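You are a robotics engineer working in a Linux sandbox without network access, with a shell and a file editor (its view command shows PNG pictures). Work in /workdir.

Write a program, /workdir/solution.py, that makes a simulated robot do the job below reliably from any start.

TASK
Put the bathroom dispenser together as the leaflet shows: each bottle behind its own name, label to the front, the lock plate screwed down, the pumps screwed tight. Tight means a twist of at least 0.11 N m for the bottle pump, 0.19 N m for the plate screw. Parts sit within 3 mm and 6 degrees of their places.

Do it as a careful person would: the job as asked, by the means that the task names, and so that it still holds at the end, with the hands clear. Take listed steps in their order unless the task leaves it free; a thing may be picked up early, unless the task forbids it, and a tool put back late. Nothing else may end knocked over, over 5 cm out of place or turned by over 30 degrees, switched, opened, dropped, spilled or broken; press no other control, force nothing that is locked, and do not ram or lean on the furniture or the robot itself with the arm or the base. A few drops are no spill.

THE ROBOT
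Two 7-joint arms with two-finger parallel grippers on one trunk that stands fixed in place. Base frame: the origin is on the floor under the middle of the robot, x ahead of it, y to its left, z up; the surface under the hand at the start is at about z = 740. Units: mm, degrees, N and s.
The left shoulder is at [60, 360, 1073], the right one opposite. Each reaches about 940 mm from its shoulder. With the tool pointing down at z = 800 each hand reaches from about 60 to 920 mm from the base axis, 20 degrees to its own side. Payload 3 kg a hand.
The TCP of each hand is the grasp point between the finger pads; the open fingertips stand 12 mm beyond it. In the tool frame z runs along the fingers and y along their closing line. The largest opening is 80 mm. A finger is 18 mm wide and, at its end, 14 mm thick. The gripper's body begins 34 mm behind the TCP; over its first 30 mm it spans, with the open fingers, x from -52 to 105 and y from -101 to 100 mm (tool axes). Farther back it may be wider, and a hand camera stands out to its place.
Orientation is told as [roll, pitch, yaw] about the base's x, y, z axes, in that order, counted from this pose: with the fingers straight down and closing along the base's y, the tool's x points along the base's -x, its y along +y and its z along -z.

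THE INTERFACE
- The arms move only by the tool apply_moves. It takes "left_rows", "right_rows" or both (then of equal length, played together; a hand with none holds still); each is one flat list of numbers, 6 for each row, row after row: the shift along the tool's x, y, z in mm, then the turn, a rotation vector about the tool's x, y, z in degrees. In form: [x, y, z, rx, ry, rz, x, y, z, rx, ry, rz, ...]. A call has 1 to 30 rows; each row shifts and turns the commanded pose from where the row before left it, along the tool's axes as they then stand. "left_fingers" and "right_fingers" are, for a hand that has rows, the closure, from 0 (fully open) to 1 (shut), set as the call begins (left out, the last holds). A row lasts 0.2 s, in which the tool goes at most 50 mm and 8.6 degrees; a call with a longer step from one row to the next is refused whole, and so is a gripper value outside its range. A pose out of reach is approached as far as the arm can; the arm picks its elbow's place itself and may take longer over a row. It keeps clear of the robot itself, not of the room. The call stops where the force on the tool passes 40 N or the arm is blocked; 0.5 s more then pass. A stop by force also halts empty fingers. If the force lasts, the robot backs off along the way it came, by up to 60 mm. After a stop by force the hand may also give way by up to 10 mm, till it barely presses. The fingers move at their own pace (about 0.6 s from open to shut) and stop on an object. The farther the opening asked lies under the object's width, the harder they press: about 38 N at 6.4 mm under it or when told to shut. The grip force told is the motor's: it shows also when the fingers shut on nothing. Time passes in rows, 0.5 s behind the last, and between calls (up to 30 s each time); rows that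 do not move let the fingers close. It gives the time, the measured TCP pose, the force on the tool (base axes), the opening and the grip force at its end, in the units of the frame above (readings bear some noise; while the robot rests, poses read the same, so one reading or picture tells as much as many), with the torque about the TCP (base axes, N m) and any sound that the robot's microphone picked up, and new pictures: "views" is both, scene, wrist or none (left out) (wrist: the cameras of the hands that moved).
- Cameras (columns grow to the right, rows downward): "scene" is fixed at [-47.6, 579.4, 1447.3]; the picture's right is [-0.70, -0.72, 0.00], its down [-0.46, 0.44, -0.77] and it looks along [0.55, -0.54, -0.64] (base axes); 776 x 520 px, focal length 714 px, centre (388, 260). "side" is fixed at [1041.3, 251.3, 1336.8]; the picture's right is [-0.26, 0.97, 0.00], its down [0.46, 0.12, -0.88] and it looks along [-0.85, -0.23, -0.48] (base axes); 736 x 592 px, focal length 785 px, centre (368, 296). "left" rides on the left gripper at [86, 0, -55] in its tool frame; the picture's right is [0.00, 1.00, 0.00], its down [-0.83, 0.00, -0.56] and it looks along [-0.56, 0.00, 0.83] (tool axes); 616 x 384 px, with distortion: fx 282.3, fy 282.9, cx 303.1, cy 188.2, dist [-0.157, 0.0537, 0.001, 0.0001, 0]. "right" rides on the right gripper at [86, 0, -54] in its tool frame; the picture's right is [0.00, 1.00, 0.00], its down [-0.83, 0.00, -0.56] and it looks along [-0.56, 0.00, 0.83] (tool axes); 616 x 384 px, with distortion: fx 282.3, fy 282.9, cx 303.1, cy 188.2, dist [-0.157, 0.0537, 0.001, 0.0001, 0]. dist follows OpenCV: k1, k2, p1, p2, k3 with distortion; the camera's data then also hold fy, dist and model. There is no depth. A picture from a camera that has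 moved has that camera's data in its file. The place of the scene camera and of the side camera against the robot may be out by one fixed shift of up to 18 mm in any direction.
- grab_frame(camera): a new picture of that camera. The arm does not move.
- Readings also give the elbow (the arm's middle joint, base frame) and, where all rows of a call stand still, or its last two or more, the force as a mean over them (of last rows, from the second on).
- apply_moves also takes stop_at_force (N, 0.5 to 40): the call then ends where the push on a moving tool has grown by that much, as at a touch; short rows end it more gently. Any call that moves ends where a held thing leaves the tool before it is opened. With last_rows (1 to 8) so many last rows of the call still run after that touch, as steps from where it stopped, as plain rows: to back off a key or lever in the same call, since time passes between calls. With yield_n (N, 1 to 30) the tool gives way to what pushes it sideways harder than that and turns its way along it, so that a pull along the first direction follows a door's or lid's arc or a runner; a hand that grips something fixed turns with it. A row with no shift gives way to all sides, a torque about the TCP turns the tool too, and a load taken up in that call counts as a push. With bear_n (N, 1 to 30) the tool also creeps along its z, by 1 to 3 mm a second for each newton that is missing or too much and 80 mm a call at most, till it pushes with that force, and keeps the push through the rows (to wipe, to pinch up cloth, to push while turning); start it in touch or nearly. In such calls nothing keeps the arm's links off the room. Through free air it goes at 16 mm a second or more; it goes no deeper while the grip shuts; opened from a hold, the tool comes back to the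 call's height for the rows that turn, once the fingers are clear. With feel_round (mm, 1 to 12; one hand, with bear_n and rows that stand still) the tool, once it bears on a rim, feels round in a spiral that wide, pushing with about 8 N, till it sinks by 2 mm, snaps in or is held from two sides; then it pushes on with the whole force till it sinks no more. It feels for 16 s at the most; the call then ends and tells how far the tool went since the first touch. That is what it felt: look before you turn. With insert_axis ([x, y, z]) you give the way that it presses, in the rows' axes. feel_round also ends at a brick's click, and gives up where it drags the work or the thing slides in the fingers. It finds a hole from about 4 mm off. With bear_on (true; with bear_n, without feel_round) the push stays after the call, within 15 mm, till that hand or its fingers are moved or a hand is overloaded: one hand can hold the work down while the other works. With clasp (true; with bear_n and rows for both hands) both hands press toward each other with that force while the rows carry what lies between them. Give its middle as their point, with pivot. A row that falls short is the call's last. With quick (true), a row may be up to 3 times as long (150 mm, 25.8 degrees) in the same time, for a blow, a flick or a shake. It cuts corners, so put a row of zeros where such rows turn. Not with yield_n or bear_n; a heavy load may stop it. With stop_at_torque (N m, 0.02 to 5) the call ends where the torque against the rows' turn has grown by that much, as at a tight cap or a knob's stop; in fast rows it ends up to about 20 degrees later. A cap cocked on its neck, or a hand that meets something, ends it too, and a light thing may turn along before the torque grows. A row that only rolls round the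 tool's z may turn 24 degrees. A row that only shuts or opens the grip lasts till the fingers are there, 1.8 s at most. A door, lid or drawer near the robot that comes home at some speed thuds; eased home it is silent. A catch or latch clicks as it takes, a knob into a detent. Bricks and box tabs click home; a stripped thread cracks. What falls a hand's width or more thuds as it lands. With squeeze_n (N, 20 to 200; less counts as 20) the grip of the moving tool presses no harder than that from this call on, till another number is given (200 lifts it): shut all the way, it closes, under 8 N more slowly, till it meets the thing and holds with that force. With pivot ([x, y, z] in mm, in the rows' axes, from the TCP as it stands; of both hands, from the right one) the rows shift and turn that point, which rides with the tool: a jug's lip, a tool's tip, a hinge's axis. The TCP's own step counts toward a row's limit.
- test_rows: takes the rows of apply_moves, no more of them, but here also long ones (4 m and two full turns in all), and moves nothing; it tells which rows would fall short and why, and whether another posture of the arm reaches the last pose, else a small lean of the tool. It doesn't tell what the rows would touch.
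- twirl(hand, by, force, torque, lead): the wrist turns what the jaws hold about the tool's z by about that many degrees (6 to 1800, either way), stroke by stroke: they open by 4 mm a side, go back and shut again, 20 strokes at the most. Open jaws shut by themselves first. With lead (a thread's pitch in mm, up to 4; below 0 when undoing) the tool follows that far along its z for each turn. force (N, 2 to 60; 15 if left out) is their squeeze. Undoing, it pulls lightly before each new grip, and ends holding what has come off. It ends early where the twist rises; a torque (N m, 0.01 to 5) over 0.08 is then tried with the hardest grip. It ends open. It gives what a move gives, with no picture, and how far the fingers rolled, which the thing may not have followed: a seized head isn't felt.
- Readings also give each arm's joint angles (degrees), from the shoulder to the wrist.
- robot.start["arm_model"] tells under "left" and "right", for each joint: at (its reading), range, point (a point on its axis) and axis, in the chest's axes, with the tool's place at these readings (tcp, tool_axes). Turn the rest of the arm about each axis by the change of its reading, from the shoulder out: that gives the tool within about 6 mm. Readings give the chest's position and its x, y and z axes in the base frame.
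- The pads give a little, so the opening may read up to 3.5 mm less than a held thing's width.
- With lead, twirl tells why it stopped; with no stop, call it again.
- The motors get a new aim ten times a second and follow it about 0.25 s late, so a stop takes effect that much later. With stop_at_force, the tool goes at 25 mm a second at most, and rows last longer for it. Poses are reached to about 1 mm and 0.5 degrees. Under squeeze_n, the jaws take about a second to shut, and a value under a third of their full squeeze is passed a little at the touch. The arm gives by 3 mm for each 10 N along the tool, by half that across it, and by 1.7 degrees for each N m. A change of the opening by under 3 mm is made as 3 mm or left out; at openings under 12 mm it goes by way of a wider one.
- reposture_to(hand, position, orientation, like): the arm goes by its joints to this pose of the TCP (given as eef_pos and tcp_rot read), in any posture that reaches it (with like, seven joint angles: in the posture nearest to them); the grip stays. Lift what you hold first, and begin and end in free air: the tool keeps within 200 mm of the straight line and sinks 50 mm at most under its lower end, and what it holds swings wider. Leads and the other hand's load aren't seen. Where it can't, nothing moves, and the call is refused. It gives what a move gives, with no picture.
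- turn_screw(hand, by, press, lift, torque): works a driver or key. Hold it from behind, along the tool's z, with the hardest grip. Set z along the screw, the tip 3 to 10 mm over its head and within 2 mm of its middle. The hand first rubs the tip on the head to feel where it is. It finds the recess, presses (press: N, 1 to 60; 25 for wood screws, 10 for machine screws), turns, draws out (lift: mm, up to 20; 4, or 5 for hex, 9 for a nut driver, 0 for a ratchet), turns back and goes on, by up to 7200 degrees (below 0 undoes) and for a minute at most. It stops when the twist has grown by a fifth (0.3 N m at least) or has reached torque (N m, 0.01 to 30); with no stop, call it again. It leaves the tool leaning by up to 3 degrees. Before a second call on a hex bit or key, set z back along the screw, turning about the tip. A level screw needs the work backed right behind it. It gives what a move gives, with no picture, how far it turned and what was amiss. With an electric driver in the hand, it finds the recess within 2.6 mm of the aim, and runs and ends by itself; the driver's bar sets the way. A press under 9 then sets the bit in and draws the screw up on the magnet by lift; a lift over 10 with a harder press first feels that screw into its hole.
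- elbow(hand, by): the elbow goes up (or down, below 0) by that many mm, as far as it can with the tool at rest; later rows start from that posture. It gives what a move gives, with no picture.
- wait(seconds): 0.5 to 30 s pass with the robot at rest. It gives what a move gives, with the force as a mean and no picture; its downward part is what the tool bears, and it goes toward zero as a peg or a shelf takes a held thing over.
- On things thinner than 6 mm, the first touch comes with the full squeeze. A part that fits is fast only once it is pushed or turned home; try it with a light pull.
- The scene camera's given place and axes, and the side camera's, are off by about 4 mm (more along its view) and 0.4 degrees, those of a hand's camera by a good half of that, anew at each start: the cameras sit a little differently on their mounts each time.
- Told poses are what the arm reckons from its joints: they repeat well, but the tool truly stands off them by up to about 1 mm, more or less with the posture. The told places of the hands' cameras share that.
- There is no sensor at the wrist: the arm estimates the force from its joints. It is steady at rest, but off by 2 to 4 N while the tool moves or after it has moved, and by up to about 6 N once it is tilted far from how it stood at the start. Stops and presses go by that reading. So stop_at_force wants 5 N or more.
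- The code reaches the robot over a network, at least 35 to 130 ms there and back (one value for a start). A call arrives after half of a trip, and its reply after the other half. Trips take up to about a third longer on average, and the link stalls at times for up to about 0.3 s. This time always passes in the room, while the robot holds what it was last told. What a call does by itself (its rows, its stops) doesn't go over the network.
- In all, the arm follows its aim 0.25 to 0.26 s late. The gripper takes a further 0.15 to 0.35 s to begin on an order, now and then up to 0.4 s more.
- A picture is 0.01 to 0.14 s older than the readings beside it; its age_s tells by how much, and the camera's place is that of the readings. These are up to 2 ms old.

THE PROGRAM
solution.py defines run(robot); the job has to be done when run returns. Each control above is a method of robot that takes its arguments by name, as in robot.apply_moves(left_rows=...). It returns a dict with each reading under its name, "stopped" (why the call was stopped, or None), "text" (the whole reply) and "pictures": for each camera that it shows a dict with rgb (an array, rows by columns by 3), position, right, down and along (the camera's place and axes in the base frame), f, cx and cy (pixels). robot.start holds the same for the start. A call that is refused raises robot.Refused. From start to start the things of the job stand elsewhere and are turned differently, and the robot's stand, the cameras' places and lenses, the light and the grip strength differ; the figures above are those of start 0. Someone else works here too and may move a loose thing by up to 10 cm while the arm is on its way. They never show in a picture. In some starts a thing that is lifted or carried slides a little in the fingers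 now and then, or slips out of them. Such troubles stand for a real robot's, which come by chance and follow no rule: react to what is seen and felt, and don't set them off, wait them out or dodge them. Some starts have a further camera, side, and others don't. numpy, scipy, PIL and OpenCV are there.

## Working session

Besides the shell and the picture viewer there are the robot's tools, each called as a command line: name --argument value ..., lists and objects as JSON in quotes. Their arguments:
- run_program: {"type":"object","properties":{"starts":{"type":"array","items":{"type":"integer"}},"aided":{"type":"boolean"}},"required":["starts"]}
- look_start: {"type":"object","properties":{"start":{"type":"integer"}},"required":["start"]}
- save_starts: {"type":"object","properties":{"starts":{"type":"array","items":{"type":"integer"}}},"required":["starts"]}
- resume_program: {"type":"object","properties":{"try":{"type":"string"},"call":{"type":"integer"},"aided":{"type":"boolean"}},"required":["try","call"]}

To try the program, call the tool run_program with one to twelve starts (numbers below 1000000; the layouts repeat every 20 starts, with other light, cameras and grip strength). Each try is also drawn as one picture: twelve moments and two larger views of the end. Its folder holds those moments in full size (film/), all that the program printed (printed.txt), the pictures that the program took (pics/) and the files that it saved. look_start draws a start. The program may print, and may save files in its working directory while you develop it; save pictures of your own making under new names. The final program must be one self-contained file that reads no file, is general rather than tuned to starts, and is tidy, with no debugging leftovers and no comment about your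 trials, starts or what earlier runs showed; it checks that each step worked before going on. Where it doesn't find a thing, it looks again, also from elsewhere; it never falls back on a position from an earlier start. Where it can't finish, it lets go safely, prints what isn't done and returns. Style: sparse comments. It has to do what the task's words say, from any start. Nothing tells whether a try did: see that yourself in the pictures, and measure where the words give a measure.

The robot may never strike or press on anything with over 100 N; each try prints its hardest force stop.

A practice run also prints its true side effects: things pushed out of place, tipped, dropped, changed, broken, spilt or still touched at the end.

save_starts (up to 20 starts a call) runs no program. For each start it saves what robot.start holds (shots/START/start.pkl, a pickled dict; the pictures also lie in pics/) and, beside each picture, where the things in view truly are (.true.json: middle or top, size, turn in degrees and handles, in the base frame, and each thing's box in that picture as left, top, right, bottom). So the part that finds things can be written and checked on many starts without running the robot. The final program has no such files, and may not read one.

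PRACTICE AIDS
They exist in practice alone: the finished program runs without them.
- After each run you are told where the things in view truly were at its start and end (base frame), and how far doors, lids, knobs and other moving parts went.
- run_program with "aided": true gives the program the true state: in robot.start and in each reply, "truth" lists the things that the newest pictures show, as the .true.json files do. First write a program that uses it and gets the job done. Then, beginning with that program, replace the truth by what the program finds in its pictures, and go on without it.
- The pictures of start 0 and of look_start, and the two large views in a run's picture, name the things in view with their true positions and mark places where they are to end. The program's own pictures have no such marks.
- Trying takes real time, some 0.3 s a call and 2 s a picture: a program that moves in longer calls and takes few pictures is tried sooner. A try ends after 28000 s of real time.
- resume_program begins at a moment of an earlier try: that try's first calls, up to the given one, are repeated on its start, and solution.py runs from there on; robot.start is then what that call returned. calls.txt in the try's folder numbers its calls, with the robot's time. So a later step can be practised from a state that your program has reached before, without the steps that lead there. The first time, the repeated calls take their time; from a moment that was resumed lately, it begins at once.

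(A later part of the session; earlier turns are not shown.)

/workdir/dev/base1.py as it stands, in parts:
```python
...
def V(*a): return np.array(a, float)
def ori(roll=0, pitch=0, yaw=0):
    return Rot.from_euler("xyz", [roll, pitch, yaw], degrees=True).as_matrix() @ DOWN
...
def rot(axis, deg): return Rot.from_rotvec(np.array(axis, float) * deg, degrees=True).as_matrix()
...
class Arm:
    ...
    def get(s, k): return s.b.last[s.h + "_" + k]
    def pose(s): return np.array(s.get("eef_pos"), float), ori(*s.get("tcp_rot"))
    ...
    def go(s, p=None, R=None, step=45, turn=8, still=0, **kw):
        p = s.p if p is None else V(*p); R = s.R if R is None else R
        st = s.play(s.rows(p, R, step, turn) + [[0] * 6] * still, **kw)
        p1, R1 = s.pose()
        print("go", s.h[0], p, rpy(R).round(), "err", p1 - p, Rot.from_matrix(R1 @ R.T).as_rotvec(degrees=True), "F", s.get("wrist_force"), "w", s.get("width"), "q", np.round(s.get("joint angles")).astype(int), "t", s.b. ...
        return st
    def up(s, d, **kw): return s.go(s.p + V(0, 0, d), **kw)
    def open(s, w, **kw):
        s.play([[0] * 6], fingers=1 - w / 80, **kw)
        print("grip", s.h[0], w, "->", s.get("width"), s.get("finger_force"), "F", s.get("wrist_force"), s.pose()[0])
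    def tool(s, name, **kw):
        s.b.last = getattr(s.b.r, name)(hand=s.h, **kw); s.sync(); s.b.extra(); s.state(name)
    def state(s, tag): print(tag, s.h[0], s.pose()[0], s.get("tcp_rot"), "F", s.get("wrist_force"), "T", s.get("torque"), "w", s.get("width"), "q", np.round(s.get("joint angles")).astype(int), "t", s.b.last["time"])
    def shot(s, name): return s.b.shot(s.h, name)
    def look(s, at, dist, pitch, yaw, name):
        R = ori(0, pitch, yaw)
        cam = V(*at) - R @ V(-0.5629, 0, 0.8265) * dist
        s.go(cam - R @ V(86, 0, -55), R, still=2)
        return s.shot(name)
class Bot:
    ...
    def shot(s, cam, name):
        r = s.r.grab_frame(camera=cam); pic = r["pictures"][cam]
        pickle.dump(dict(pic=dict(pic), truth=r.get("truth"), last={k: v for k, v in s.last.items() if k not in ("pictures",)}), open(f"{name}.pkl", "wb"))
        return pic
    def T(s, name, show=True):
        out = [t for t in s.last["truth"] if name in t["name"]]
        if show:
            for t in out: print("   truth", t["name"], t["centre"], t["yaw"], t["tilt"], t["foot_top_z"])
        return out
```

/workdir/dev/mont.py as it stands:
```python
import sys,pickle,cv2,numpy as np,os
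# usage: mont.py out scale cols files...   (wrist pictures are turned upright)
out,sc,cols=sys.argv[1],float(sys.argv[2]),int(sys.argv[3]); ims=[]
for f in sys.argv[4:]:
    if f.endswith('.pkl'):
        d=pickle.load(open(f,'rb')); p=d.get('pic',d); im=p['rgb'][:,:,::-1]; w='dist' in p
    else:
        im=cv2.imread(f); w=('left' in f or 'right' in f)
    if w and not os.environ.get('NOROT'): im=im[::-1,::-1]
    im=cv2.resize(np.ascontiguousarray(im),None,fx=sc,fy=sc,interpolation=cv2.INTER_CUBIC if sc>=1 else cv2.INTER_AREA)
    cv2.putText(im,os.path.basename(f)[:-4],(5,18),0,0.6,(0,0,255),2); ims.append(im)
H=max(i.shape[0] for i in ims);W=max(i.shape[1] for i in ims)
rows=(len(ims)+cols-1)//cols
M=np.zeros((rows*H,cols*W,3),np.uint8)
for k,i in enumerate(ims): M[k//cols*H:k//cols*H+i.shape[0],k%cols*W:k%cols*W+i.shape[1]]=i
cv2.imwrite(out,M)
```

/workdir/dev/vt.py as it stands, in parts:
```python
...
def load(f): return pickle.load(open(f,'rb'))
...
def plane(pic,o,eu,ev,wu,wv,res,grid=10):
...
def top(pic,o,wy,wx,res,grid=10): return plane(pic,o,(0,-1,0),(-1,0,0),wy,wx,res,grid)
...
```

resume_program --try "005_start6" --call 82 --aided true

```text
start 6: the program ran to its end; ended at 186 s after 37 calls; force stops 1, the hardest at 40 N; side effects: bathset driver is still touched; picture: runs/006_start6/film.png
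truly, at the start (base frame, mm): shampoo dispenser bottle middle [403.0, 350.0, 817.0], turned -90.0 degrees; shower gel dispenser bottle middle [548.0, 340.0, 817.0], turned -90.0 degrees; lotion dispenser bottle middle [468.0, 255.0, 817.0], turned -90.0 degrees; lock plate middle [458.0, 50.0, 764.0], turned -90.0 degrees; bottle pump middle [401.0, -155.0, 823.0], turned -90.0 degrees; bottle pump middle [441.0, -245.0, 823.0], turned -90.0 degrees; bottle pump middle [531.0, -175.0, 823.0], turned -90.0 degrees; plate screw middle [378.0, 195.0, 762.0], turned -90.0 degrees; plate screw middle [378.0, 135.0, 762.0], turned -90.0 degrees; dispenser leaflet middle [732.0, 8.0, 873.0], turned -90.0 degrees; dispenser holder middle [563.0, 50.0, 811.0], turned -90.0 degrees; dispenser job board middle [478.0, 50.0, 800.0], turned -90.0 degrees; cross screwdriver middle [378.0, -10.0, 765.0], turned -90.0 degrees
truly, at the end (base frame, mm): shampoo dispenser bottle middle [562.0, 120.0, 829.0], turned -92.0 degrees; shower gel dispenser bottle middle [561.0, 50.0, 829.0], turned -92.0 degrees; lotion dispenser bottle middle [559.0, -20.0, 829.0], turned -91.0 degrees; lock plate middle [562.0, 51.0, 875.0], turned -91.0 degrees; bottle pump middle [401.0, -155.0, 823.0], turned -90.0 degrees; bottle pump middle [441.0, -245.0, 823.0], turned -90.0 degrees; bottle pump middle [531.0, -175.0, 823.0], turned -90.0 degrees; plate screw middle [563.0, 172.0, 878.0], turned -87.0 degrees; plate screw middle [559.0, -72.0, 878.0], turned -88.0 degrees; cross screwdriver middle [399.0, -1.0, 1017.0], turned -48.0 degrees; dispenser job board middle [478.0, 50.0, 800.0], turned -90.0 degrees; dispenser holder middle [561.0, 50.0, 811.0], turned -91.0 degrees; dispenser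 leaflet middle [732.0, 8.0, 873.0], turned -90.0 degrees
 0.5, -1.2] w 26.2 q [106 -16 -60 136 -17  53 -32] t 152.1
go l [ 400.    25.1 1014.9] [ -0. -45. -90.] err [-0.2 -0.2 -0.5] [ 0.3  0.1 -0.1] F [3.4, 1.7, -0.7] w 26.2 q [109 -43 -77 156 -16  12 -48] t 154.2
   truth cross screwdriver [399.0, 32.0, 1007.0] 90.0 45 [925.0, 1090.0]
go r [ 400.   -75.4 1115.4] [45.  0.  0.] err [-1.8 -0.1 -0.2] [-0.   0.  -0.1] F [-0.4, 0.1, -1.2] w 56.3 q [ 16 -30  11 149  60  54  -7] t 156.6
go r [ 400.   -19.5 1059.5] [45.  0.  0.] err [-1.4 -0.8  0.1] [-0.  -0.  -0.1] F [-0.6, 0.8, -0.8] w 56.3 q [ 21 -20  17 148  70  42 -13] t 158.4
grip r 0 -> 29.4 43.2 F [-0.9, 0.7, -0.7] [ 398.7  -20.5 1059.8]
L l [ 399.8   24.6 1013.9] [0.1, -45.1, -90.1] F [2.9, 0.7, -0.8] T [0.15, -0.02, -0.23] w 26.2 q [109 -44 -78 156 -16  11 -49] t 160.1
   truth cross screwdriver [399.0, 31.0, 1007.0] 90.0 46 [923.0, 1091.0]
grip l 56 -> 56.3 0.1 F [2.8, 0.7, 0.3] [ 399.8   24.6 1013.9]
R r [ 398.7  -20.4 1059.4] [44.9, 0.0, -0.1] F [-0.7, 0.7, -0.9] T [-0.05, 0.23, 0.25] w 29.4 q [ 21 -20  17 148  70  42 -13] t 161.3
   truth cross screwdriver [399.0, 31.0, 1006.0] 90.0 46 [922.0, 1090.0]
go l [ 400.    81.6 1071.5] [ -0. -45. -90.] err [-0.3 -0.1 -0.4] [-0.1 -0.   0. ] F [2.3, 0.5, -0.1] w 56.3 q [ 91 -53 -64 157 -17  26 -48] t 162.6
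go l [ 400.  330. 1050.] [0. 0. 0.] err [-0.8 -0.4  0.3] [ 0.1  0.1 -0.1] F [-0.7, -1.7, -0.6] w 56.3 q [ 34 -41 -27 156 -20  64  22] t 165.9
go r [ 400.    0. 1090.] [0. 0. 0.] err [-0.7 -0.9  0.3] [ 0.2  0.2 -0.1] F [-0.2, 1.0, -2.8] w 29.4 q [  8 -13  37 127   9  64  40] t 168.0
   truth cross screwdriver [399.0, -2.0, 1017.0] -103.0 91 [914.0, 1119.0]
go l [ 400.   166.3 1019.4] [  0. -56. -90.] err [-0.2 -0.8 -1.1] [ 0.1 -0.1 -0.2] F [3.4, 2.9, 0.4] w 56.3 q [ 80 -68 -80 165 -24  28 -62] t 171.6
go r [ 400.    0. 1090.] [ 0.  0. 90.] err [-0.8 -0.5  0. ] [-0.1  0.1 -0.2] F [-0.5, 2.3, -2.4] w 29.4 q [ 18 -11  28 127   6  63 -48] t 175.0
   truth cross screwdriver [400.0, 0.0, 1016.0] -8.0 91 [914.0, 1119.0]
go r [ 400.    0. 1090.] [  0.   0. 180.] err [-1.1 -0.2  0.7] [-0.1 -0.1 -0.1] F [-0.2, 1.3, -2.9] w 29.4 q [  26  -11   20  127    4   63 -136] t 178.4
   truth cross screwdriver [399.0, 1.0, 1017.0] 76.0 91 [915.0, 1119.0]
go r [ 400.    0. 1090.] [ 0.  0. 60.] err [-1.3 -0.7  0.1] [-0.2  0.1  0.4] F [0.3, 1.3, -2.6] w 29.4 q [ 14 -12  32 127   7  64 -19] t 182.6
go l [ 400.  400. 1050.] [0. 0. 0.] err [-0.4 -0.3  0.4] [ 0.1 -0.1  0.1] F [0.3, -3.2, -0.9] w 56.3 q [ 27 -42 -32 155 -24  65  13] t 185.8
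```

```bash
cd /workdir; R=runs/006_start6; head -17 $R/printed.txt | cut -c1-200; tail -1 $R/calls.txt; python3 dev/mont.py viz/a.png 1.0 3 $R/drv_above.pkl $R/drv_held.pkl $R/ho_far.pkl $R/ho_near.pkl $R/drv_down.pkl $R/drv_side.pkl
```

```text
go r [ 450. -380. 1080.] [0. 0. 0.] err [-1.1 -0.7  0. ] [ 0.1  0.1 -0. ] F [-0.7, 2.1, -0.6] w 60.2 q [-10 -28   7 146   4  63  -6] t 126.3
go l [ 430.   60. 1000.] [  0.   0. -90.] err [-0.3  0.1 -1.2] [ 0.   0.2 -0.1] F [1.9, -1.5, -0.1] w 19.9 q [  1  -8  38 138   7  49 -56] t 129.3
   truth cross screwdriver [378.0, -10.0, 765.0] -90.0 0 [750.0, 781.0]
go l [ 378.    0. 1000.] [   0.    0. -180.] err [-0.6 -0.5 -0.5] [ 0.2 -0.2  0.1] F [2.4, -0.6, -0.6] w 50.0 q [  14   -7   34  137    5   49 -135] t 132.2
go l [378.   0. 950.] [ 0.  0. 90.] err [-1.2 -0.5 -0.7] [ 0.3 -0.  -0.1] F [1.2, 1.5, 1.4] w 50.0 q [ 138  -36  -88  136  -46   55 -189] t 137.7
go l [378.   0. 840.] [ 0.  0. 90.] err [-0.4  0.2 -1.2] [0.1 0.  0.1] F [1.5, -1.9, 1.7] w 50.0 q [ 155  -42 -111  136  -62   46 -180] t 139.4
go l [378.   0. 766.] [ 0.  0. 90.] err [-0.5 -0.3 -0.6] [0.2 0.  0.1] F [1.8, -0.6, 0.6] w 50.0 q [ 158  -58 -117  132  -80   50 -172] t 141.2
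grip l 0 -> 26.2 43.0 F [2.0, -0.4, -0.2] [377.6  -0.2 765.4]
   truth cross screwdriver [378.0, -10.0, 765.0] -90.0 0 [750.0, 781.0]
go l [378.  -0. 826.] [ 0.  0. 90.] err [-0.8 -0.2 -0.6] [0.2 0.  0.1] F [2.1, -0.9, -2.0] w 26.2 q [ 152  -54 -108  135  -72   54 -175] t 143.8
   truth cross screwdriver [378.0, -10.0, 825.0] -90.0 0 [810.0, 841.0]
go l [ 400.   40. 1000.] [ 0.  0. 90.] err [-0.3 -0.3 -0.4] [0.1 0.1 0.1] F [1.0, -1.0, -2.3] w 26.2 q [ 128  -50  -77  135  -52   70 -188] t 145.2
go l [ 400.   40. 1000.] [   0.    0. -180.] err [-0.6 -0.1 -0.6] [ 0.   0.  -0.3] F [1.3, 0.0, -1.1] w 26.2 q [ 120  -31  -74  138  -36   57 -110] t 148.2
go l [ 400.   40. 1000.] [  0.   0. -90.] err [-0.3 -0.3 -0.6] [-0.1  0.  -0.3] F [0.9, -0.1, -1.3] w 26.2 q [105 -17 -61 139 -19  51 -33] t 151.3
   truth cross screwdriver [399.0, 50.0, 998.0] 89.0 0 [983.0, 1014.0]
go l [ 400.    25.1 1014.9] [  0.   0. -90.] err [-1.1 -0.4 -0.9] [-0.1 -0.   0.1] F [2.3, 0.5, -1.2] w 26.2 q [106 -16 -60 136 -17  53 -32] t 152.1
go l [ 400.    25.1 1014.9] [ -0. -45. -90.] err [-0.2 -0.2 -0.5] [ 0.3  0.1 -0.1] F [3.4, 1.7, -0.7] w 26.2 q [109 -43 -77 156 -16  12 -48] t 154.2
119 185.8 s apply_moves
```

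View /workdir/viz/a.png

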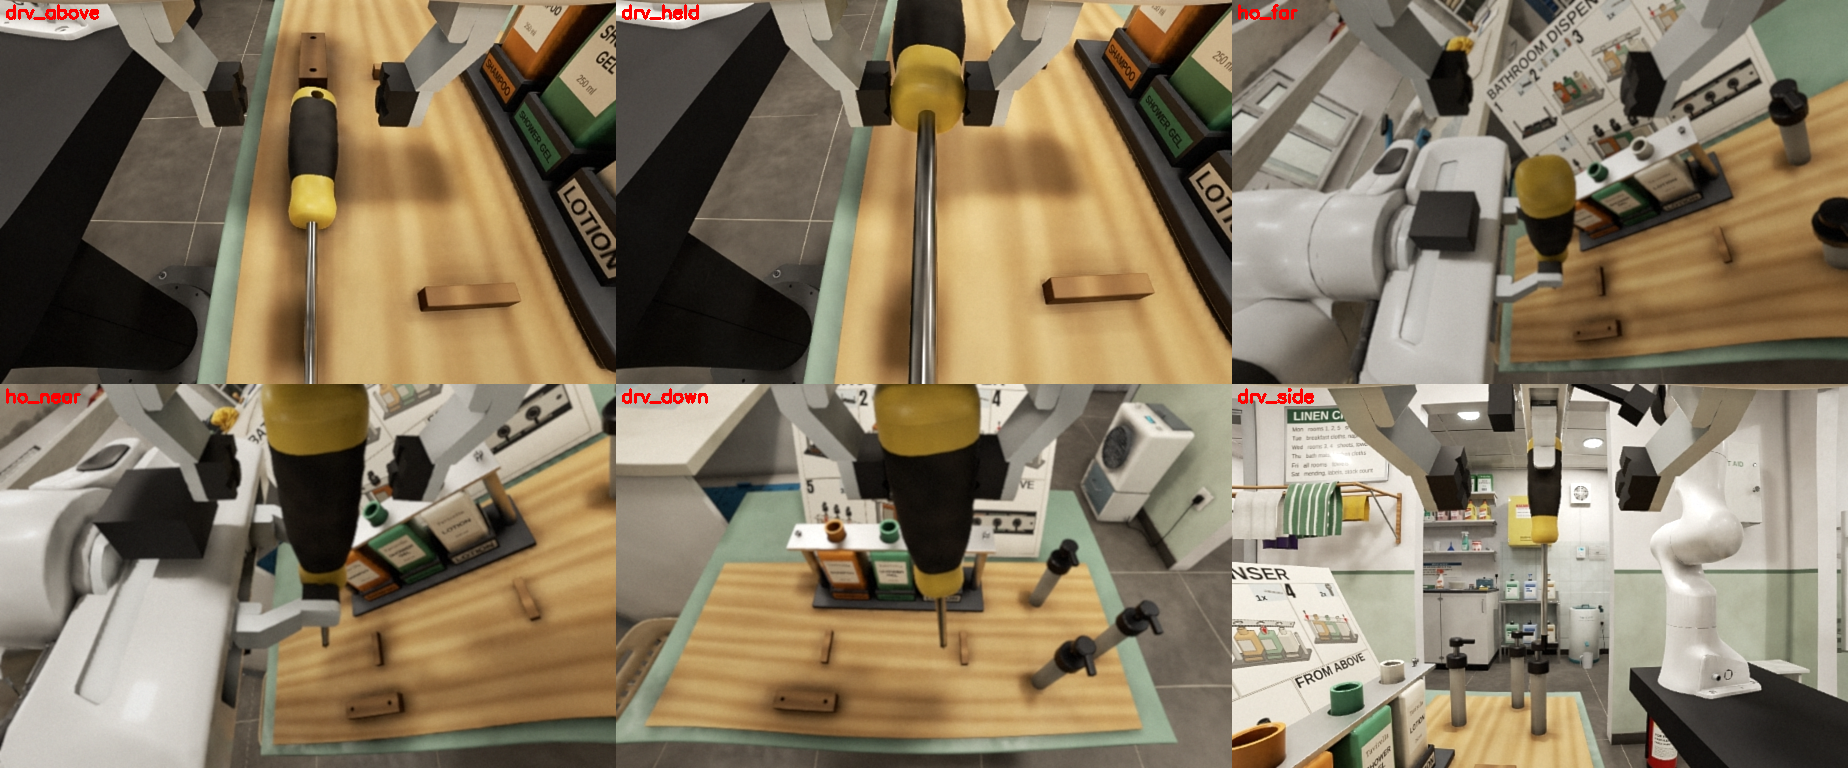

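```bash
cd /workdir; cat > dev/e6.py <<'EOF'
def run(robot):
    b = Bot(robot); L, R = b.L, b.R
    tip = V(0, -2.6, 176)
    for k, S in enumerate([V(559, -72, 886), V(563, 172, 886)]):
        Rr = ori(0, 0, 60)
        R.go(S + V(0, 0, 40) - Rr @ tip, Rr)
        R.go(S + V(0, 0, 5) - Rr @ tip, Rr, still=2); R.shot(f"over{k}")
        for i in range(3):
            R.tool("turn_screw", by=3600, press=10, lift=4, torque=0.35)
            print({k: v for k, v in b.last.items() if not k.startswith(("left_", "right_", "chest", "truth", "text"))})
            b.T("plate screw"); b.T("driver"); b.T("holder")
            if b.last["stopped"]: break
        R.shot(f"done{k}")
        R.up(50)
EOF
cat dev/base1.py dev/e6.py > solution.py
```

```text
(no output)
```

resume_program --try "006_start6" --call 119 --aided true

```text
start 6: the program ran to its end; ended at 321 s after 12 calls; force stops 0; side effects: bathset driver is still touched; picture: runs/007_start6/film.png
truly, at the start (base frame, mm): shampoo dispenser bottle middle [403.0, 350.0, 817.0], turned -90.0 degrees; shower gel dispenser bottle middle [548.0, 340.0, 817.0], turned -90.0 degrees; lotion dispenser bottle middle [468.0, 255.0, 817.0], turned -90.0 degrees; lock plate middle [458.0, 50.0, 764.0], turned -90.0 degrees; bottle pump middle [401.0, -155.0, 823.0], turned -90.0 degrees; bottle pump middle [441.0, -245.0, 823.0], turned -90.0 degrees; bottle pump middle [531.0, -175.0, 823.0], turned -90.0 degrees; plate screw middle [378.0, 195.0, 762.0], turned -90.0 degrees; plate screw middle [378.0, 135.0, 762.0], turned -90.0 degrees; dispenser leaflet middle [732.0, 8.0, 873.0], turned -90.0 degrees; dispenser holder middle [563.0, 50.0, 811.0], turned -90.0 degrees; dispenser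 job board middle [478.0, 50.0, 800.0], turned -90.0 degrees; cross screwdriver middle [378.0, -10.0, 765.0], turned -90.0 degrees
truly, at the end (base frame, mm): shampoo dispenser bottle middle [551.0, 118.0, 829.0], turned -88.0 degrees; shower gel dispenser bottle middle [554.0, 48.0, 829.0], turned -89.0 degrees; lotion dispenser bottle middle [556.0, -22.0, 829.0], turned -88.0 degrees; lock plate middle [555.0, 49.0, 875.0], turned -88.0 degrees; bottle pump middle [401.0, -155.0, 823.0], turned -90.0 degrees; bottle pump middle [441.0, -245.0, 823.0], turned -90.0 degrees; bottle pump middle [531.0, -175.0, 823.0], turned -90.0 degrees; plate screw middle [550.0, 170.0, 878.0], turned -84.0 degrees; plate screw middle [558.0, -74.0, 878.0], turned -83.0 degrees; cross screwdriver middle [559.0, 169.0, 1030.0], turned -159.0 degrees; dispenser holder middle [554.0, 48.0, 811.0], turned -88.0 degrees; dispenser leaflet middle [732.0, 8.0, 873.0], turned -90.0 degrees; dispenser job board middle [478.0, 50.0, 800.0], turned -90.0 degrees
go r [ 556.7  -70.7 1102. ] [ 0.  0. 60.] err [-0.   0.4 -0.2] [ 0.  -0.1 -0.1] F [0.5, 0.4, -1.5] w 29.4 q [  7   4  24 110  -2  67 -28] t 187.8
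go r [ 556.7  -70.7 1067. ] [ 0.  0. 60.] err [ 0.4  0.2 -0.2] [ 0.  -0.1 -0.1] F [-1.0, 0.9, -2.5] w 29.4 q [  7   5  24 113  -2  62 -28] t 189.7
   >> turned: 0.0
   >> stopped: the bit has found no recess
turn_screw r [ 567.8  -77.1 1053.2] [3.2, -0.5, 115.7] F [0.2, 0.4, -0.9] T [0.03, -0.04, 0.15] w 29.0 q [  6   9  24 110  -3  65 -84] t 252.7
{'stopped': 'the bit has found no recess', 'time': 252.7, 'stops so far': '1, the hardest at 40 N', 'turned': 0.0, 'pictures': {}}
   truth plate screw [550.0, 170.0, 878.0] -84.0 0 [870.0, 886.0]
   truth plate screw [558.0, -74.0, 878.0] -82.0 0 [870.0, 886.0]
   truth cross screwdriver [563.0, -80.0, 980.0] -148.0 85 [877.0, 1083.0]
   truth dispenser holder [554.0, 48.0, 811.0] -88.0 0 [750.0, 872.0]
go r [ 567.8  -77.1 1103.2] [  3.  -0. 116.] err [-0.7  0.9  0.2] [ 0.  -0.  -0.3] F [-0.9, 1.0, -2.0] w 29.0 q [  6   7  24 105  -2  72 -85] t 253.8
go r [ 560.7  173.3 1102. ] [ 0.  0. 60.] err [3.1 1.1 0.2] [-0.4 -0.  -0.5] F [0.1, 0.8, -1.3] w 29.0 q [ 34  39  21  60 -13  84  -7] t 255.7
go r [ 560.7  173.3 1067. ] [ 0.  0. 60.] err [ 2.7  1.8 -1. ] [-0.3  0.1 -0.4] F [-0.4, 1.5, -2.3] w 29.0 q [ 33  38  21  66 -13  78  -7] t 256.9
   >> turned: 0.0
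   >> stopped: the bit has found no recess
turn_screw r [ 562.2  170.2 1053.3] [0.8, -0.7, 98.8] F [0.5, 0.8, -0.9] T [0.09, 0.18, -0.03] w 29.0 q [ 30  38  25  70 -14  76 -46] t 319.5
{'stopped': 'the bit has found no recess', 'time': 319.5, 'stops so far': '1, the hardest at 40 N', 'turned': 0.0, 'pictures': {}}
   truth plate screw [550.0, 170.0, 878.0] -84.0 0 [870.0, 886.0]
   truth plate screw [558.0, -74.0, 878.0] -83.0 0 [870.0, 886.0]
   truth cross screwdriver [559.0, 169.0, 980.0] -160.0 87 [877.0, 1083.0]
   truth dispenser holder [554.0, 48.0, 811.0] -88.0 0 [750.0, 872.0]
go r [ 562.2  170.2 1103.3] [ 1. -1. 99.] err [0.1 0.2 0.1] [-0.1  0.1  0. ] F [-0.5, 0.3, -3.9] w 29.0 q [ 31  38  25  62 -14  83 -46] t 320.5
```

```bash
cd /workdir; R=runs/007_start6; cat $R/calls.txt | tail -13; ls $R/film; python3 -c "
import sys; sys.path.insert(0,'dev')
from vt import *
R='runs/007_start6/'
ims=[]
for n in ('over0','done0','over1'):
    d=load(R+n+'.pkl'); im=d['pic']['rgb'][::-1,::-1,::-1]
    ims.append(cv2.resize(np.ascontiguousarray(im[190:310,250:370]),None,fx=4,fy=4,interpolation=cv2.INTER_CUBIC))
    print([ (t['name'],t['centre'],t['yaw'],t['tilt'],t.get('handles')) for t in d['truth'] if 'screw' in t['name']])
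cv2.imwrite('viz/a.png',np.hstack(ims))
"
```

```text
119 185.8 s apply_moves
120 187.8 s apply_moves
121 189.7 s apply_moves
122 189.8 s grab_frame
123 252.7 s turn_screw
124 252.8 s grab_frame
125 253.8 s apply_moves
126 255.7 s apply_moves
127 256.9 s apply_moves
128 256.9 s grab_frame
129 319.5 s turn_screw
130 319.6 s grab_frame
131 320.5 s apply_moves
00_122s.png
01_129s.png
02_138s.png
03_145s.png
04_154s.png
05_163s.png
06_163s.png
07_172s.png
08_183s.png
09_253s.png
10_320s.png
11_321s.png
[('plate screw', [563.0, 172.0, 878.0], -87.0, 0, None), ('plate screw', [559.0, -72.0, 878.0], -88.0, 0, None), ('cross screwdriver', [558.0, -71.0, 993.0], -23.0, 91, [[558.0, -71.0, 1050.0]])]
[('plate screw', [550.0, 170.0, 878.0], -84.0, 0, None), ('plate screw', [558.0, -74.0, 878.0], -82.0, 0, None), ('cross screwdriver', [563.0, -80.0, 980.0], -147.0, 85, [[567.0, -77.0, 1036.0]])]
[('plate screw', [550.0, 170.0, 878.0], -84.0, 0, None), ('plate screw', [558.0, -74.0, 878.0], -83.0, 0, None), ('cross screwdriver', [561.0, 175.0, 993.0], -174.0, 88, [[563.0, 175.0, 1049.0]])]
```

View /workdir/viz/a.png

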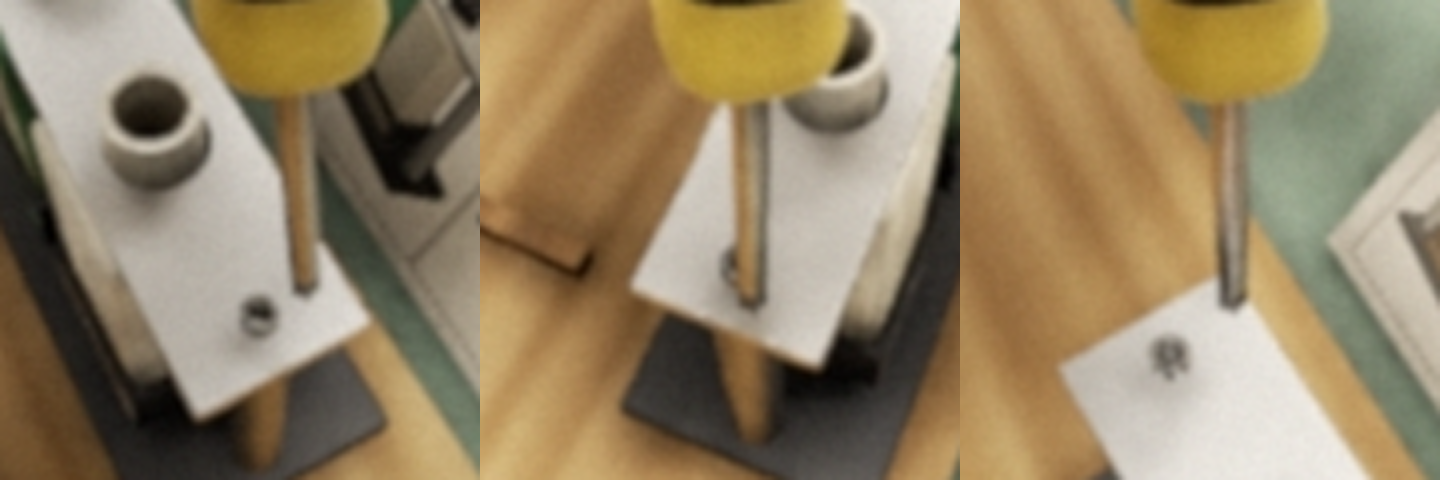

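```bash
cd /workdir; python3 -c "
import sys; sys.path.insert(0,'dev')
from vt import *
R='runs/006_start6/'
ims=[]
for n in ('drv_side','drv_side2','drv_side3'):
    d=load(R+n+'.pkl'); p=np.array(d['last']['right_eef_pos'])
    ims.append(plane(d['pic'],p-[0,0,80],(-1,0,0),(0,0,-1),30,120,0.25))
R='runs/004_start6/'
d=load(R+'bottle_side.pkl')
ims.append(plane(d['pic'],(403-25,350,820),(0,-1,0),(0,0,-1),40,80,0.167))
R='runs/005_start6/'
d=load(R+'hole_l2.pkl')
ims.append(top(d['pic'],(563,120,896),25,48,0.1,5))
H=min(i.shape[0] for i in ims)
cv2.imwrite('viz/a.png',np.hstack([i[:H] for i in ims]))
"
```

```text
(no output)
```

View /workdir/viz/a.png

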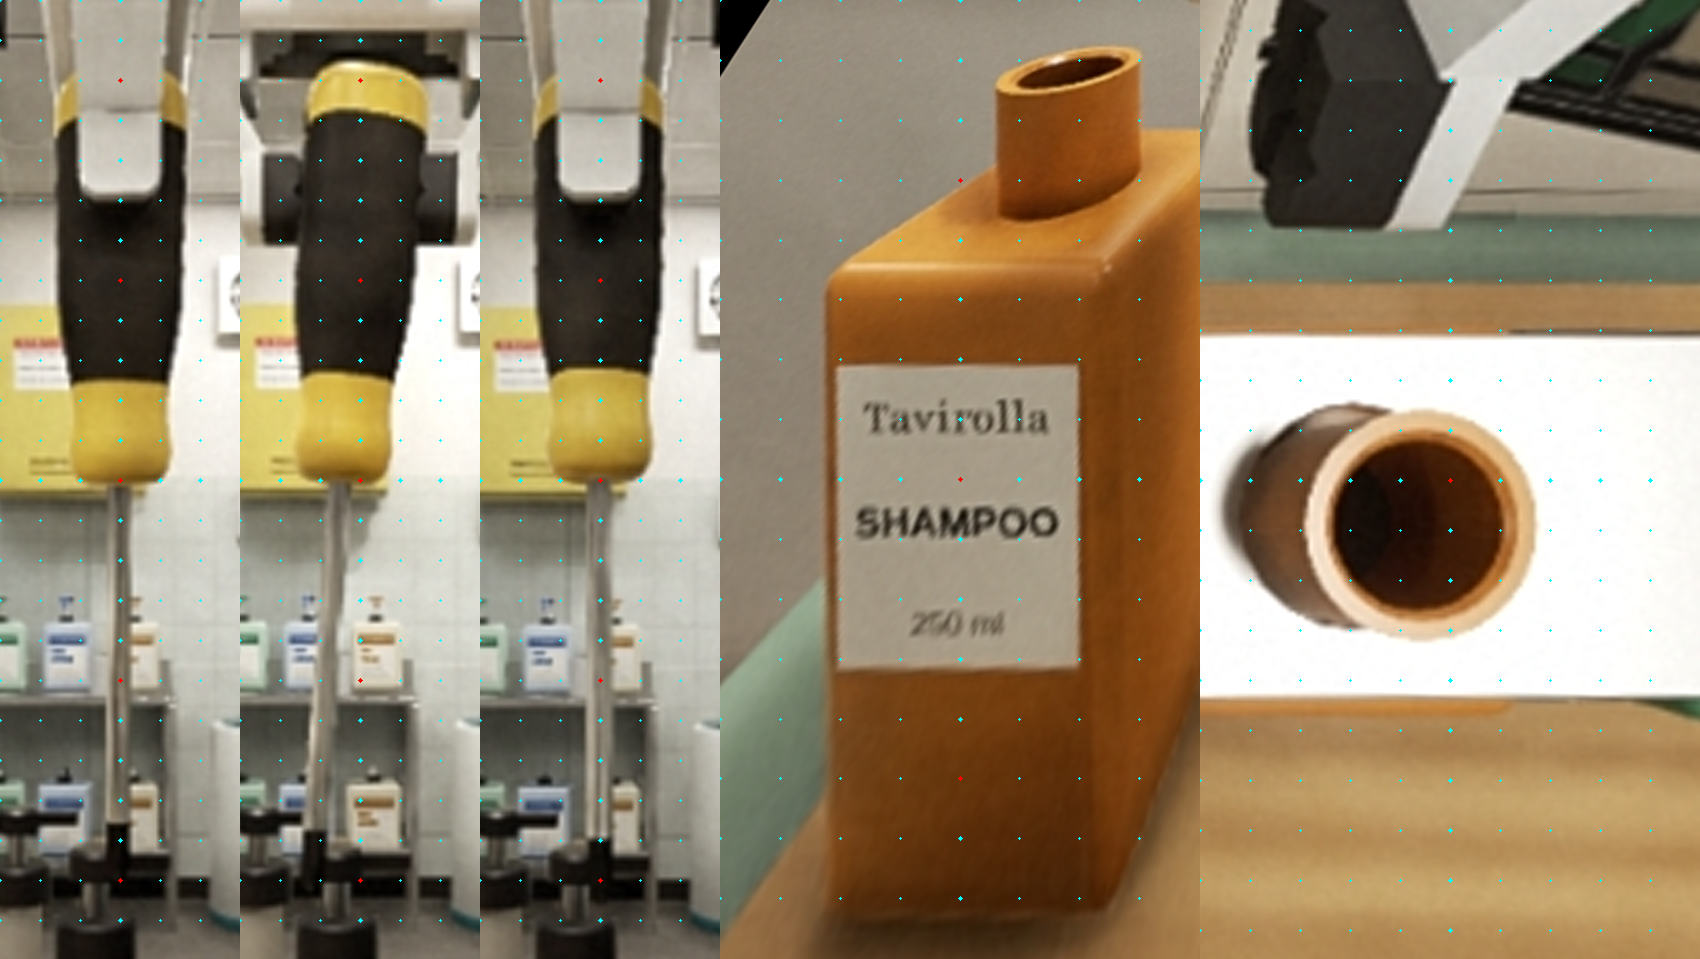

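```bash
cd /workdir; cat >> dev/base1.py <<'EOF'
def tipxy(pic, arm, px, L=176):
    # tool-frame point at depth L seen at pixel px
    x, y = cv2.undistortPoints(np.array([[px]], float), np.array([[pic["f"], 0, pic["cx"]], [0, pic["fy"], pic["cy"]], [0, 0, 1]]), np.array(pic["dist"]))[0, 0]
    d = x * pic["right"] + y * pic["down"] + pic["along"]; p, R = arm.pose()
    o = R.T @ (pic["position"] - p); d = R.T @ d
    return o + d * (L - o[2]) / d[2]
EOF
cat > dev/e5.py <<'EOF'
def run(robot):
    b = Bot(robot); L, R = b.L, b.R
    R.go([450, -380, 1080], ori())
    L.go([430, 60, 1000], ori(0, 0, -90))
    D = V(*b.T("driver")[0]["centre"]); E = D + V(0, 102, 0)
    g = E + V(0, -92, 0)
    L.go([g[0], g[1], 1000], ori(0, 0, -180), fingers=1 - 50 / 80)
    L.tool("reposture_to", position=[g[0], g[1], 950], orientation=[0, 0, 90], like=[20, 5, 30, 140, -20, 40, -195])
    Ra = rot([1, 0, 0], 2.8) @ ori(0, 0, 90)
    L.go([g[0], g[1], 840], Ra, still=2)
    L.go([g[0], g[1], 764.5], step=20, still=2); L.shot("drv_at")
    L.open(0, squeeze_n=200); b.T("driver")
    L.up(60); b.T("driver"); L.shot("drv_held")
    L.go([400, 40, 1000]); L.go([400, 40, 1000], ori(0, 0, -180)); L.go([400, 40, 1000], ori(0, 0, -90)); b.T("driver")
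    d = V(0, 0.7071, -0.7071); E = V(400, -40, 1080)
    Rh = rot([1, 0, 0], -45) @ ori(0, 0, -90)
    L.go(E + 92 * d - 2.8 * Rh[:, 2], Rh, still=2); b.T("driver")
    R.go(E - 50 * d, ori(45, 0, 0), fingers=1 - 56 / 80, still=2); R.shot("ho_far")
    R.go(E + 29 * d, step=20, still=2); R.shot("ho_near")
    R.open(0, squeeze_n=200); L.state("L"); b.T("driver")
    L.open(56); R.state("R"); b.T("driver")
    L.go(L.p - 80 * L.R[:, 2], still=2); R.shot("ho_done"); L.shot("ho_done_l")
    L.go([400, 330, 1050], ori())
    R.go([400, 0, 1090], ori(0, 0, 0), still=2); b.T("driver"); R.shot("drv_down")
    L.look([400, 0, 980], 260, -56, -90, "drv_side")
    R.go([400, 0, 1090], ori(0, 0, 90), still=2); b.T("driver"); L.shot("drv_side2")
    R.go([400, 0, 1090], ori(0, 0, 180), still=2); b.T("driver"); L.shot("drv_side3")
    R.go([400, 0, 1090], ori(0, 0, 60), still=2)
    L.go([400, 400, 1050], ori())
    R.go([559, -72, 1067], still=2); R.shot("over")
EOF
cat dev/base1.py dev/e5.py > solution.py
```

```text
(no output)
```

resume_program --try "005_start6" --call 82 --aided true

```text
start 6: the program ran to its end; ended at 185 s after 36 calls; force stops 0; side effects: bathset driver is still touched; picture: runs/008_start6/film.png
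truly, at the start (base frame, mm): shampoo dispenser bottle middle [403.0, 350.0, 817.0], turned -90.0 degrees; shower gel dispenser bottle middle [548.0, 340.0, 817.0], turned -90.0 degrees; lotion dispenser bottle middle [468.0, 255.0, 817.0], turned -90.0 degrees; lock plate middle [458.0, 50.0, 764.0], turned -90.0 degrees; bottle pump middle [401.0, -155.0, 823.0], turned -90.0 degrees; bottle pump middle [441.0, -245.0, 823.0], turned -90.0 degrees; bottle pump middle [531.0, -175.0, 823.0], turned -90.0 degrees; plate screw middle [378.0, 195.0, 762.0], turned -90.0 degrees; plate screw middle [378.0, 135.0, 762.0], turned -90.0 degrees; dispenser leaflet middle [732.0, 8.0, 873.0], turned -90.0 degrees; dispenser holder middle [563.0, 50.0, 811.0], turned -90.0 degrees; dispenser job board middle [478.0, 50.0, 800.0], turned -90.0 degrees; cross screwdriver middle [378.0, -10.0, 765.0], turned -90.0 degrees
truly, at the end (base frame, mm): shampoo dispenser bottle middle [562.0, 120.0, 829.0], turned -92.0 degrees; shower gel dispenser bottle middle [561.0, 50.0, 829.0], turned -92.0 degrees; lotion dispenser bottle middle [559.0, -20.0, 829.0], turned -91.0 degrees; lock plate middle [562.0, 51.0, 875.0], turned -91.0 degrees; bottle pump middle [401.0, -155.0, 823.0], turned -90.0 degrees; bottle pump middle [441.0, -245.0, 823.0], turned -90.0 degrees; bottle pump middle [531.0, -175.0, 823.0], turned -90.0 degrees; plate screw middle [563.0, 172.0, 878.0], turned -87.0 degrees; plate screw middle [559.0, -72.0, 878.0], turned -88.0 degrees; cross screwdriver middle [555.0, -69.0, 993.0], turned 148.0 degrees; dispenser leaflet middle [732.0, 8.0, 873.0], turned -90.0 degrees; dispenser holder middle [561.0, 50.0, 811.0], turned -91.0 degrees; dispenser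 job board middle [478.0, 50.0, 800.0], turned -90.0 degrees
F [2.6, 0.6, -0.9] w 26.2 q [-66  69  94 151 -65  29 -14] t 151.2
   truth cross screwdriver [400.0, 36.0, 1010.0] 90.0 42 [930.0, 1090.0]
go r [ 400.   -75.4 1115.4] [45.  0.  0.] err [-1.9 -0.5 -0.2] [-0.1  0.1  0.1] F [-0.3, 0.9, -0.5] w 56.3 q [ 16 -30  11 149  60  54  -8] t 153.5
go r [ 400.   -19.5 1059.5] [45.  0.  0.] err [-1.5 -0.3  0. ] [-0.1  0.1  0.1] F [-0.3, 0.2, -0.4] w 56.3 q [ 21 -20  17 148  69  42 -13] t 155.3
grip r 0 -> 29.0 43.2 F [-0.3, 0.0, -0.6] [ 398.5  -19.9 1059.7]
L l [ 399.9   27.2 1016.5] [-0.2, -45.0, -89.8] F [2.7, 3.3, -1.7] T [-0.05, 0.11, -0.3] w 26.2 q [-66  69  94 151 -65  29 -14] t 157.2
   truth cross screwdriver [400.0, 36.0, 1010.0] 90.0 41 [931.0, 1089.0]
grip l 56 -> 56.3 0.1 F [2.5, 2.9, -0.9] [ 399.9   27.2 1016.5]
R r [ 398.5  -19.7 1059.4] [44.9, 0.1, 0.1] F [-0.2, 0.3, -0.6] T [-0.06, 0.19, 0.24] w 29.0 q [ 21 -20  17 148  69  42 -13] t 158.4
   truth cross screwdriver [400.0, 36.0, 1010.0] 90.0 41 [930.0, 1089.0]
go l [ 400.    83.6 1073.5] [ -0. -45. -90.] err [ 0.2  0.5 -0.4] [-0.   0.1  0.1] F [3.1, 2.1, -0.4] w 56.3 q [-79  77 106 153 -55  42 -22] t 159.7
go l [ 400.  330. 1050.] [0. 0. 0.] err [-0.3 -0.3  0. ] [-0.   0.1  0.2] F [0.9, -1.8, 0.5] w 56.3 q [-120   56  131  153  -40   75   40] t 163.1
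go r [ 400.    0. 1090.] [0. 0. 0.] err [-1.8 -0.9  0.1] [ 0.3 -0.1  0.1] F [1.0, 1.2, -3.2] w 29.0 q [  8 -13  37 127   9  63  40] t 165.3
   truth cross screwdriver [400.0, 4.0, 1016.0] 87.0 86 [913.0, 1118.0]
go l [ 400.   166.3 1019.4] [  0. -56. -90.] err [-0.5 -0.4 -0.5] [-0.1  0.3  0.1] F [4.3, 4.4, 1.2] w 56.3 q [-98  87  92 162 -52  39 -43] t 168.9
go r [ 400.    0. 1090.] [ 0.  0. 90.] err [-1.3 -0.6  0.2] [0.1 0.1 0.1] F [-1.4, 1.3, -1.7] w 29.0 q [ 18 -11  27 127   6  63 -48] t 172.4
   truth cross screwdriver [394.0, 2.0, 1016.0] 177.0 86 [913.0, 1119.0]
go r [ 400.    0. 1090.] [  0.   0. 180.] err [-1.4 -0.2 -0.4] [-0.1  0.1 -0.1] F [-0.4, 0.9, -3.4] w 29.0 q [  26  -10   20  127    4   63 -136] t 175.8
   truth cross screwdriver [397.0, -4.0, 1015.0] -91.0 86 [912.0, 1118.0]
go r [ 400.    0. 1090.] [ 0.  0. 60.] err [-1.4 -0.7  0.8] [0.1 0.  0.3] F [-0.2, 0.6, -2.7] w 29.0 q [ 13 -12  32 127   7  63 -19] t 180.0
go l [ 400.  400. 1050.] [0. 0. 0.] err [-0.7 -0.1  0.3] [0.  0.  0.3] F [2.0, -2.1, 0.3] w 56.3 q [-134   54  132  153  -38   74   26] t 183.2
go r [ 559.  -72. 1067.] [ 0.  0. 60.] err [-1.1 -0.7  0.1] [-0.  0.  0.] F [0.2, 0.3, -2.0] w 29.0 q [  6   5  24 113  -2  62 -28] t 184.9
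```

```bash
cd /workdir; R=$(ls -d runs/*|tail -1); echo $R; tail -1 $R/calls.txt; head -12 $R/printed.txt | cut -c1-200; python3 -c "
import sys; sys.path.insert(0,'dev')
from vt import *
R='$R/'
ims=[]
for n in ('drv_side','drv_side2','drv_side3'):
    d=load(R+n+'.pkl'); p=np.array(d['last']['right_eef_pos'])
    ims.append(plane(d['pic'],p-[0,0,80],(-1,0,0),(0,0,-1),30,120,0.4))
im=load(R+'over.pkl')['pic']['rgb'][::-1,::-1,::-1]
ims.append(cv2.resize(np.ascontiguousarray(im[190:310,250:370]),None,fx=5,fy=5,interpolation=cv2.INTER_CUBIC))
cv2.imwrite('viz/a.png',np.hstack([i[:600] for i in ims]))
"
```

```text
runs/008_start6
118 184.9 s grab_frame
go r [ 450. -380. 1080.] [0. 0. 0.] err [-1.4 -0.8  0. ] [0.1 0.  0.1] F [-0.4, 2.5, -1.7] w 60.2 q [-10 -29   7 146   4  63  -6] t 126.3
go l [ 430.   60. 1000.] [  0.   0. -90.] err [-0.2 -0.2 -0.6] [ 0.   0.  -0.2] F [1.4, -0.9, -0.9] w 19.9 q [  1  -9  38 138   7  49 -56] t 129.2
   truth cross screwdriver [378.0, -10.0, 765.0] -90.0 0 [750.0, 781.0]
go l [ 378.    0. 1000.] [   0.    0. -180.] err [-0.4 -0.2 -0.3] [ 0.3 -0.2  0. ] F [2.6, -0.3, -0.4] w 50.0 q [  14   -7   34  137    5   49 -135] t 132.3
reposture_to l [378.1   0.1 950.5] [-0.1, 0.0, 89.9] F [-0.8, -0.8, 0.4] T [0.11, -0.19, -0.1] w 50.0 q [ -37   76   98  133  -74   86 -174] t 135.6
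go l [378.   0. 840.] [ 0. -3. 90.] err [-0.1  0.2 -0.3] [-0.1  0.3  0. ] F [-1.1, -2.4, 1.2] w 50.0 q [ -33   79   84  133  -85   80 -172] t 137.1
go l [378.    0.  764.5] [ 0. -3. 90.] err [ 0.1  0.2 -0.4] [-0.1  0.2  0. ] F [0.1, -0.2, 2.0] w 50.0 q [ -30   82   74  130  -94   75 -171] t 138.9
grip l 0 -> 26.2 43.0 F [0.6, -0.3, 1.9] [377.9   0.2 764.1]
   truth cross screwdriver [380.0, -10.0, 765.0] -90.0 0 [750.0, 781.0]
go l [378.   -0.  824.5] [ 0. -3. 90.] err [-0.3  0.5 -0.2] [-0.1  0.3  0. ] F [-1.1, -1.0, -0.8] w 26.2 q [ -33   79   82  132  -87   79 -171] t 141.5
   truth cross screwdriver [379.0, -9.0, 826.0] -90.0 0 [810.0, 841.0]
go l [ 400.   40. 1000.] [ 0. -3. 90.] err [ 0.1  0.  -0.3] [-0.1  0.3  0. ] F [0.8, -0.9, -0.1] w 26.2 q [ -43   74  105  132  -68   93 -179] t 143.1
```

View /workdir/viz/a.png

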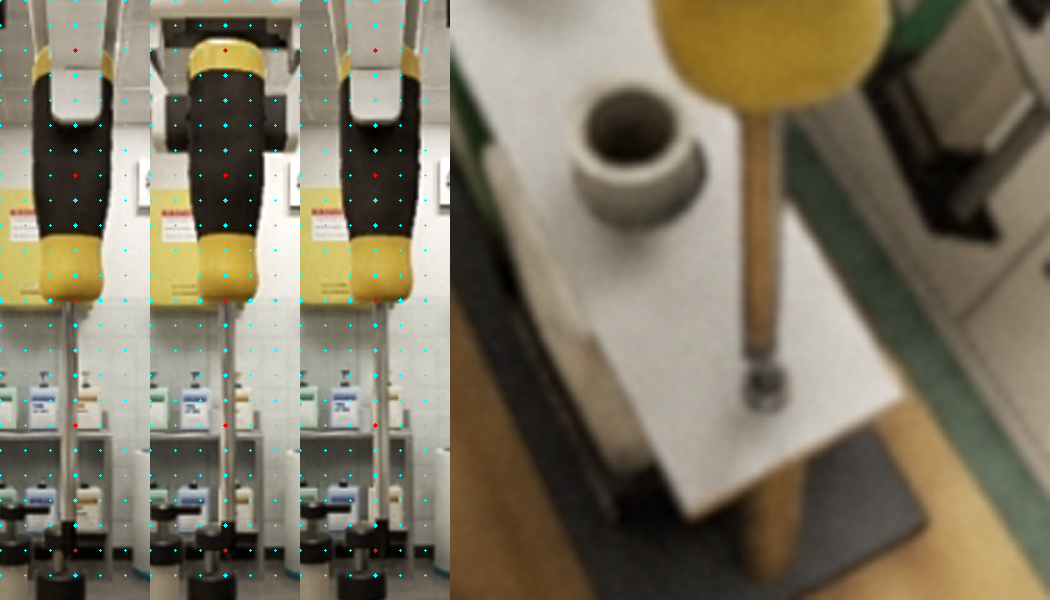

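```bash
cd /workdir; cat > dev/e6.py <<'EOF'
def run(robot):
    b = Bot(robot); L, R = b.L, b.R
    tip = V(-2.2, 0.3, 176)
    for k, y in enumerate([-72, 172]):
        S = V(*min(b.T("plate screw"), key=lambda t: abs(t["centre"][1] - y))["centre"]) + V(0, 0, 8)
        Rr = ori(0, 0, 60)
        R.go(S + V(0, 0, 40) - Rr @ tip, Rr)
        R.go(S + V(0, 0, 5) - Rr @ tip, Rr, still=2); R.shot(f"over{k}")
        for i in range(4):
            R.tool("turn_screw", by=3600, press=10, lift=4, torque=0.35)
            b.T("plate screw"); b.T("driver"); b.T("holder")
            if b.last["stopped"]: break
        R.shot(f"done{k}")
        R.up(50)
EOF
cat dev/base1.py dev/e6.py > solution.py
```

```text
(no output)
```

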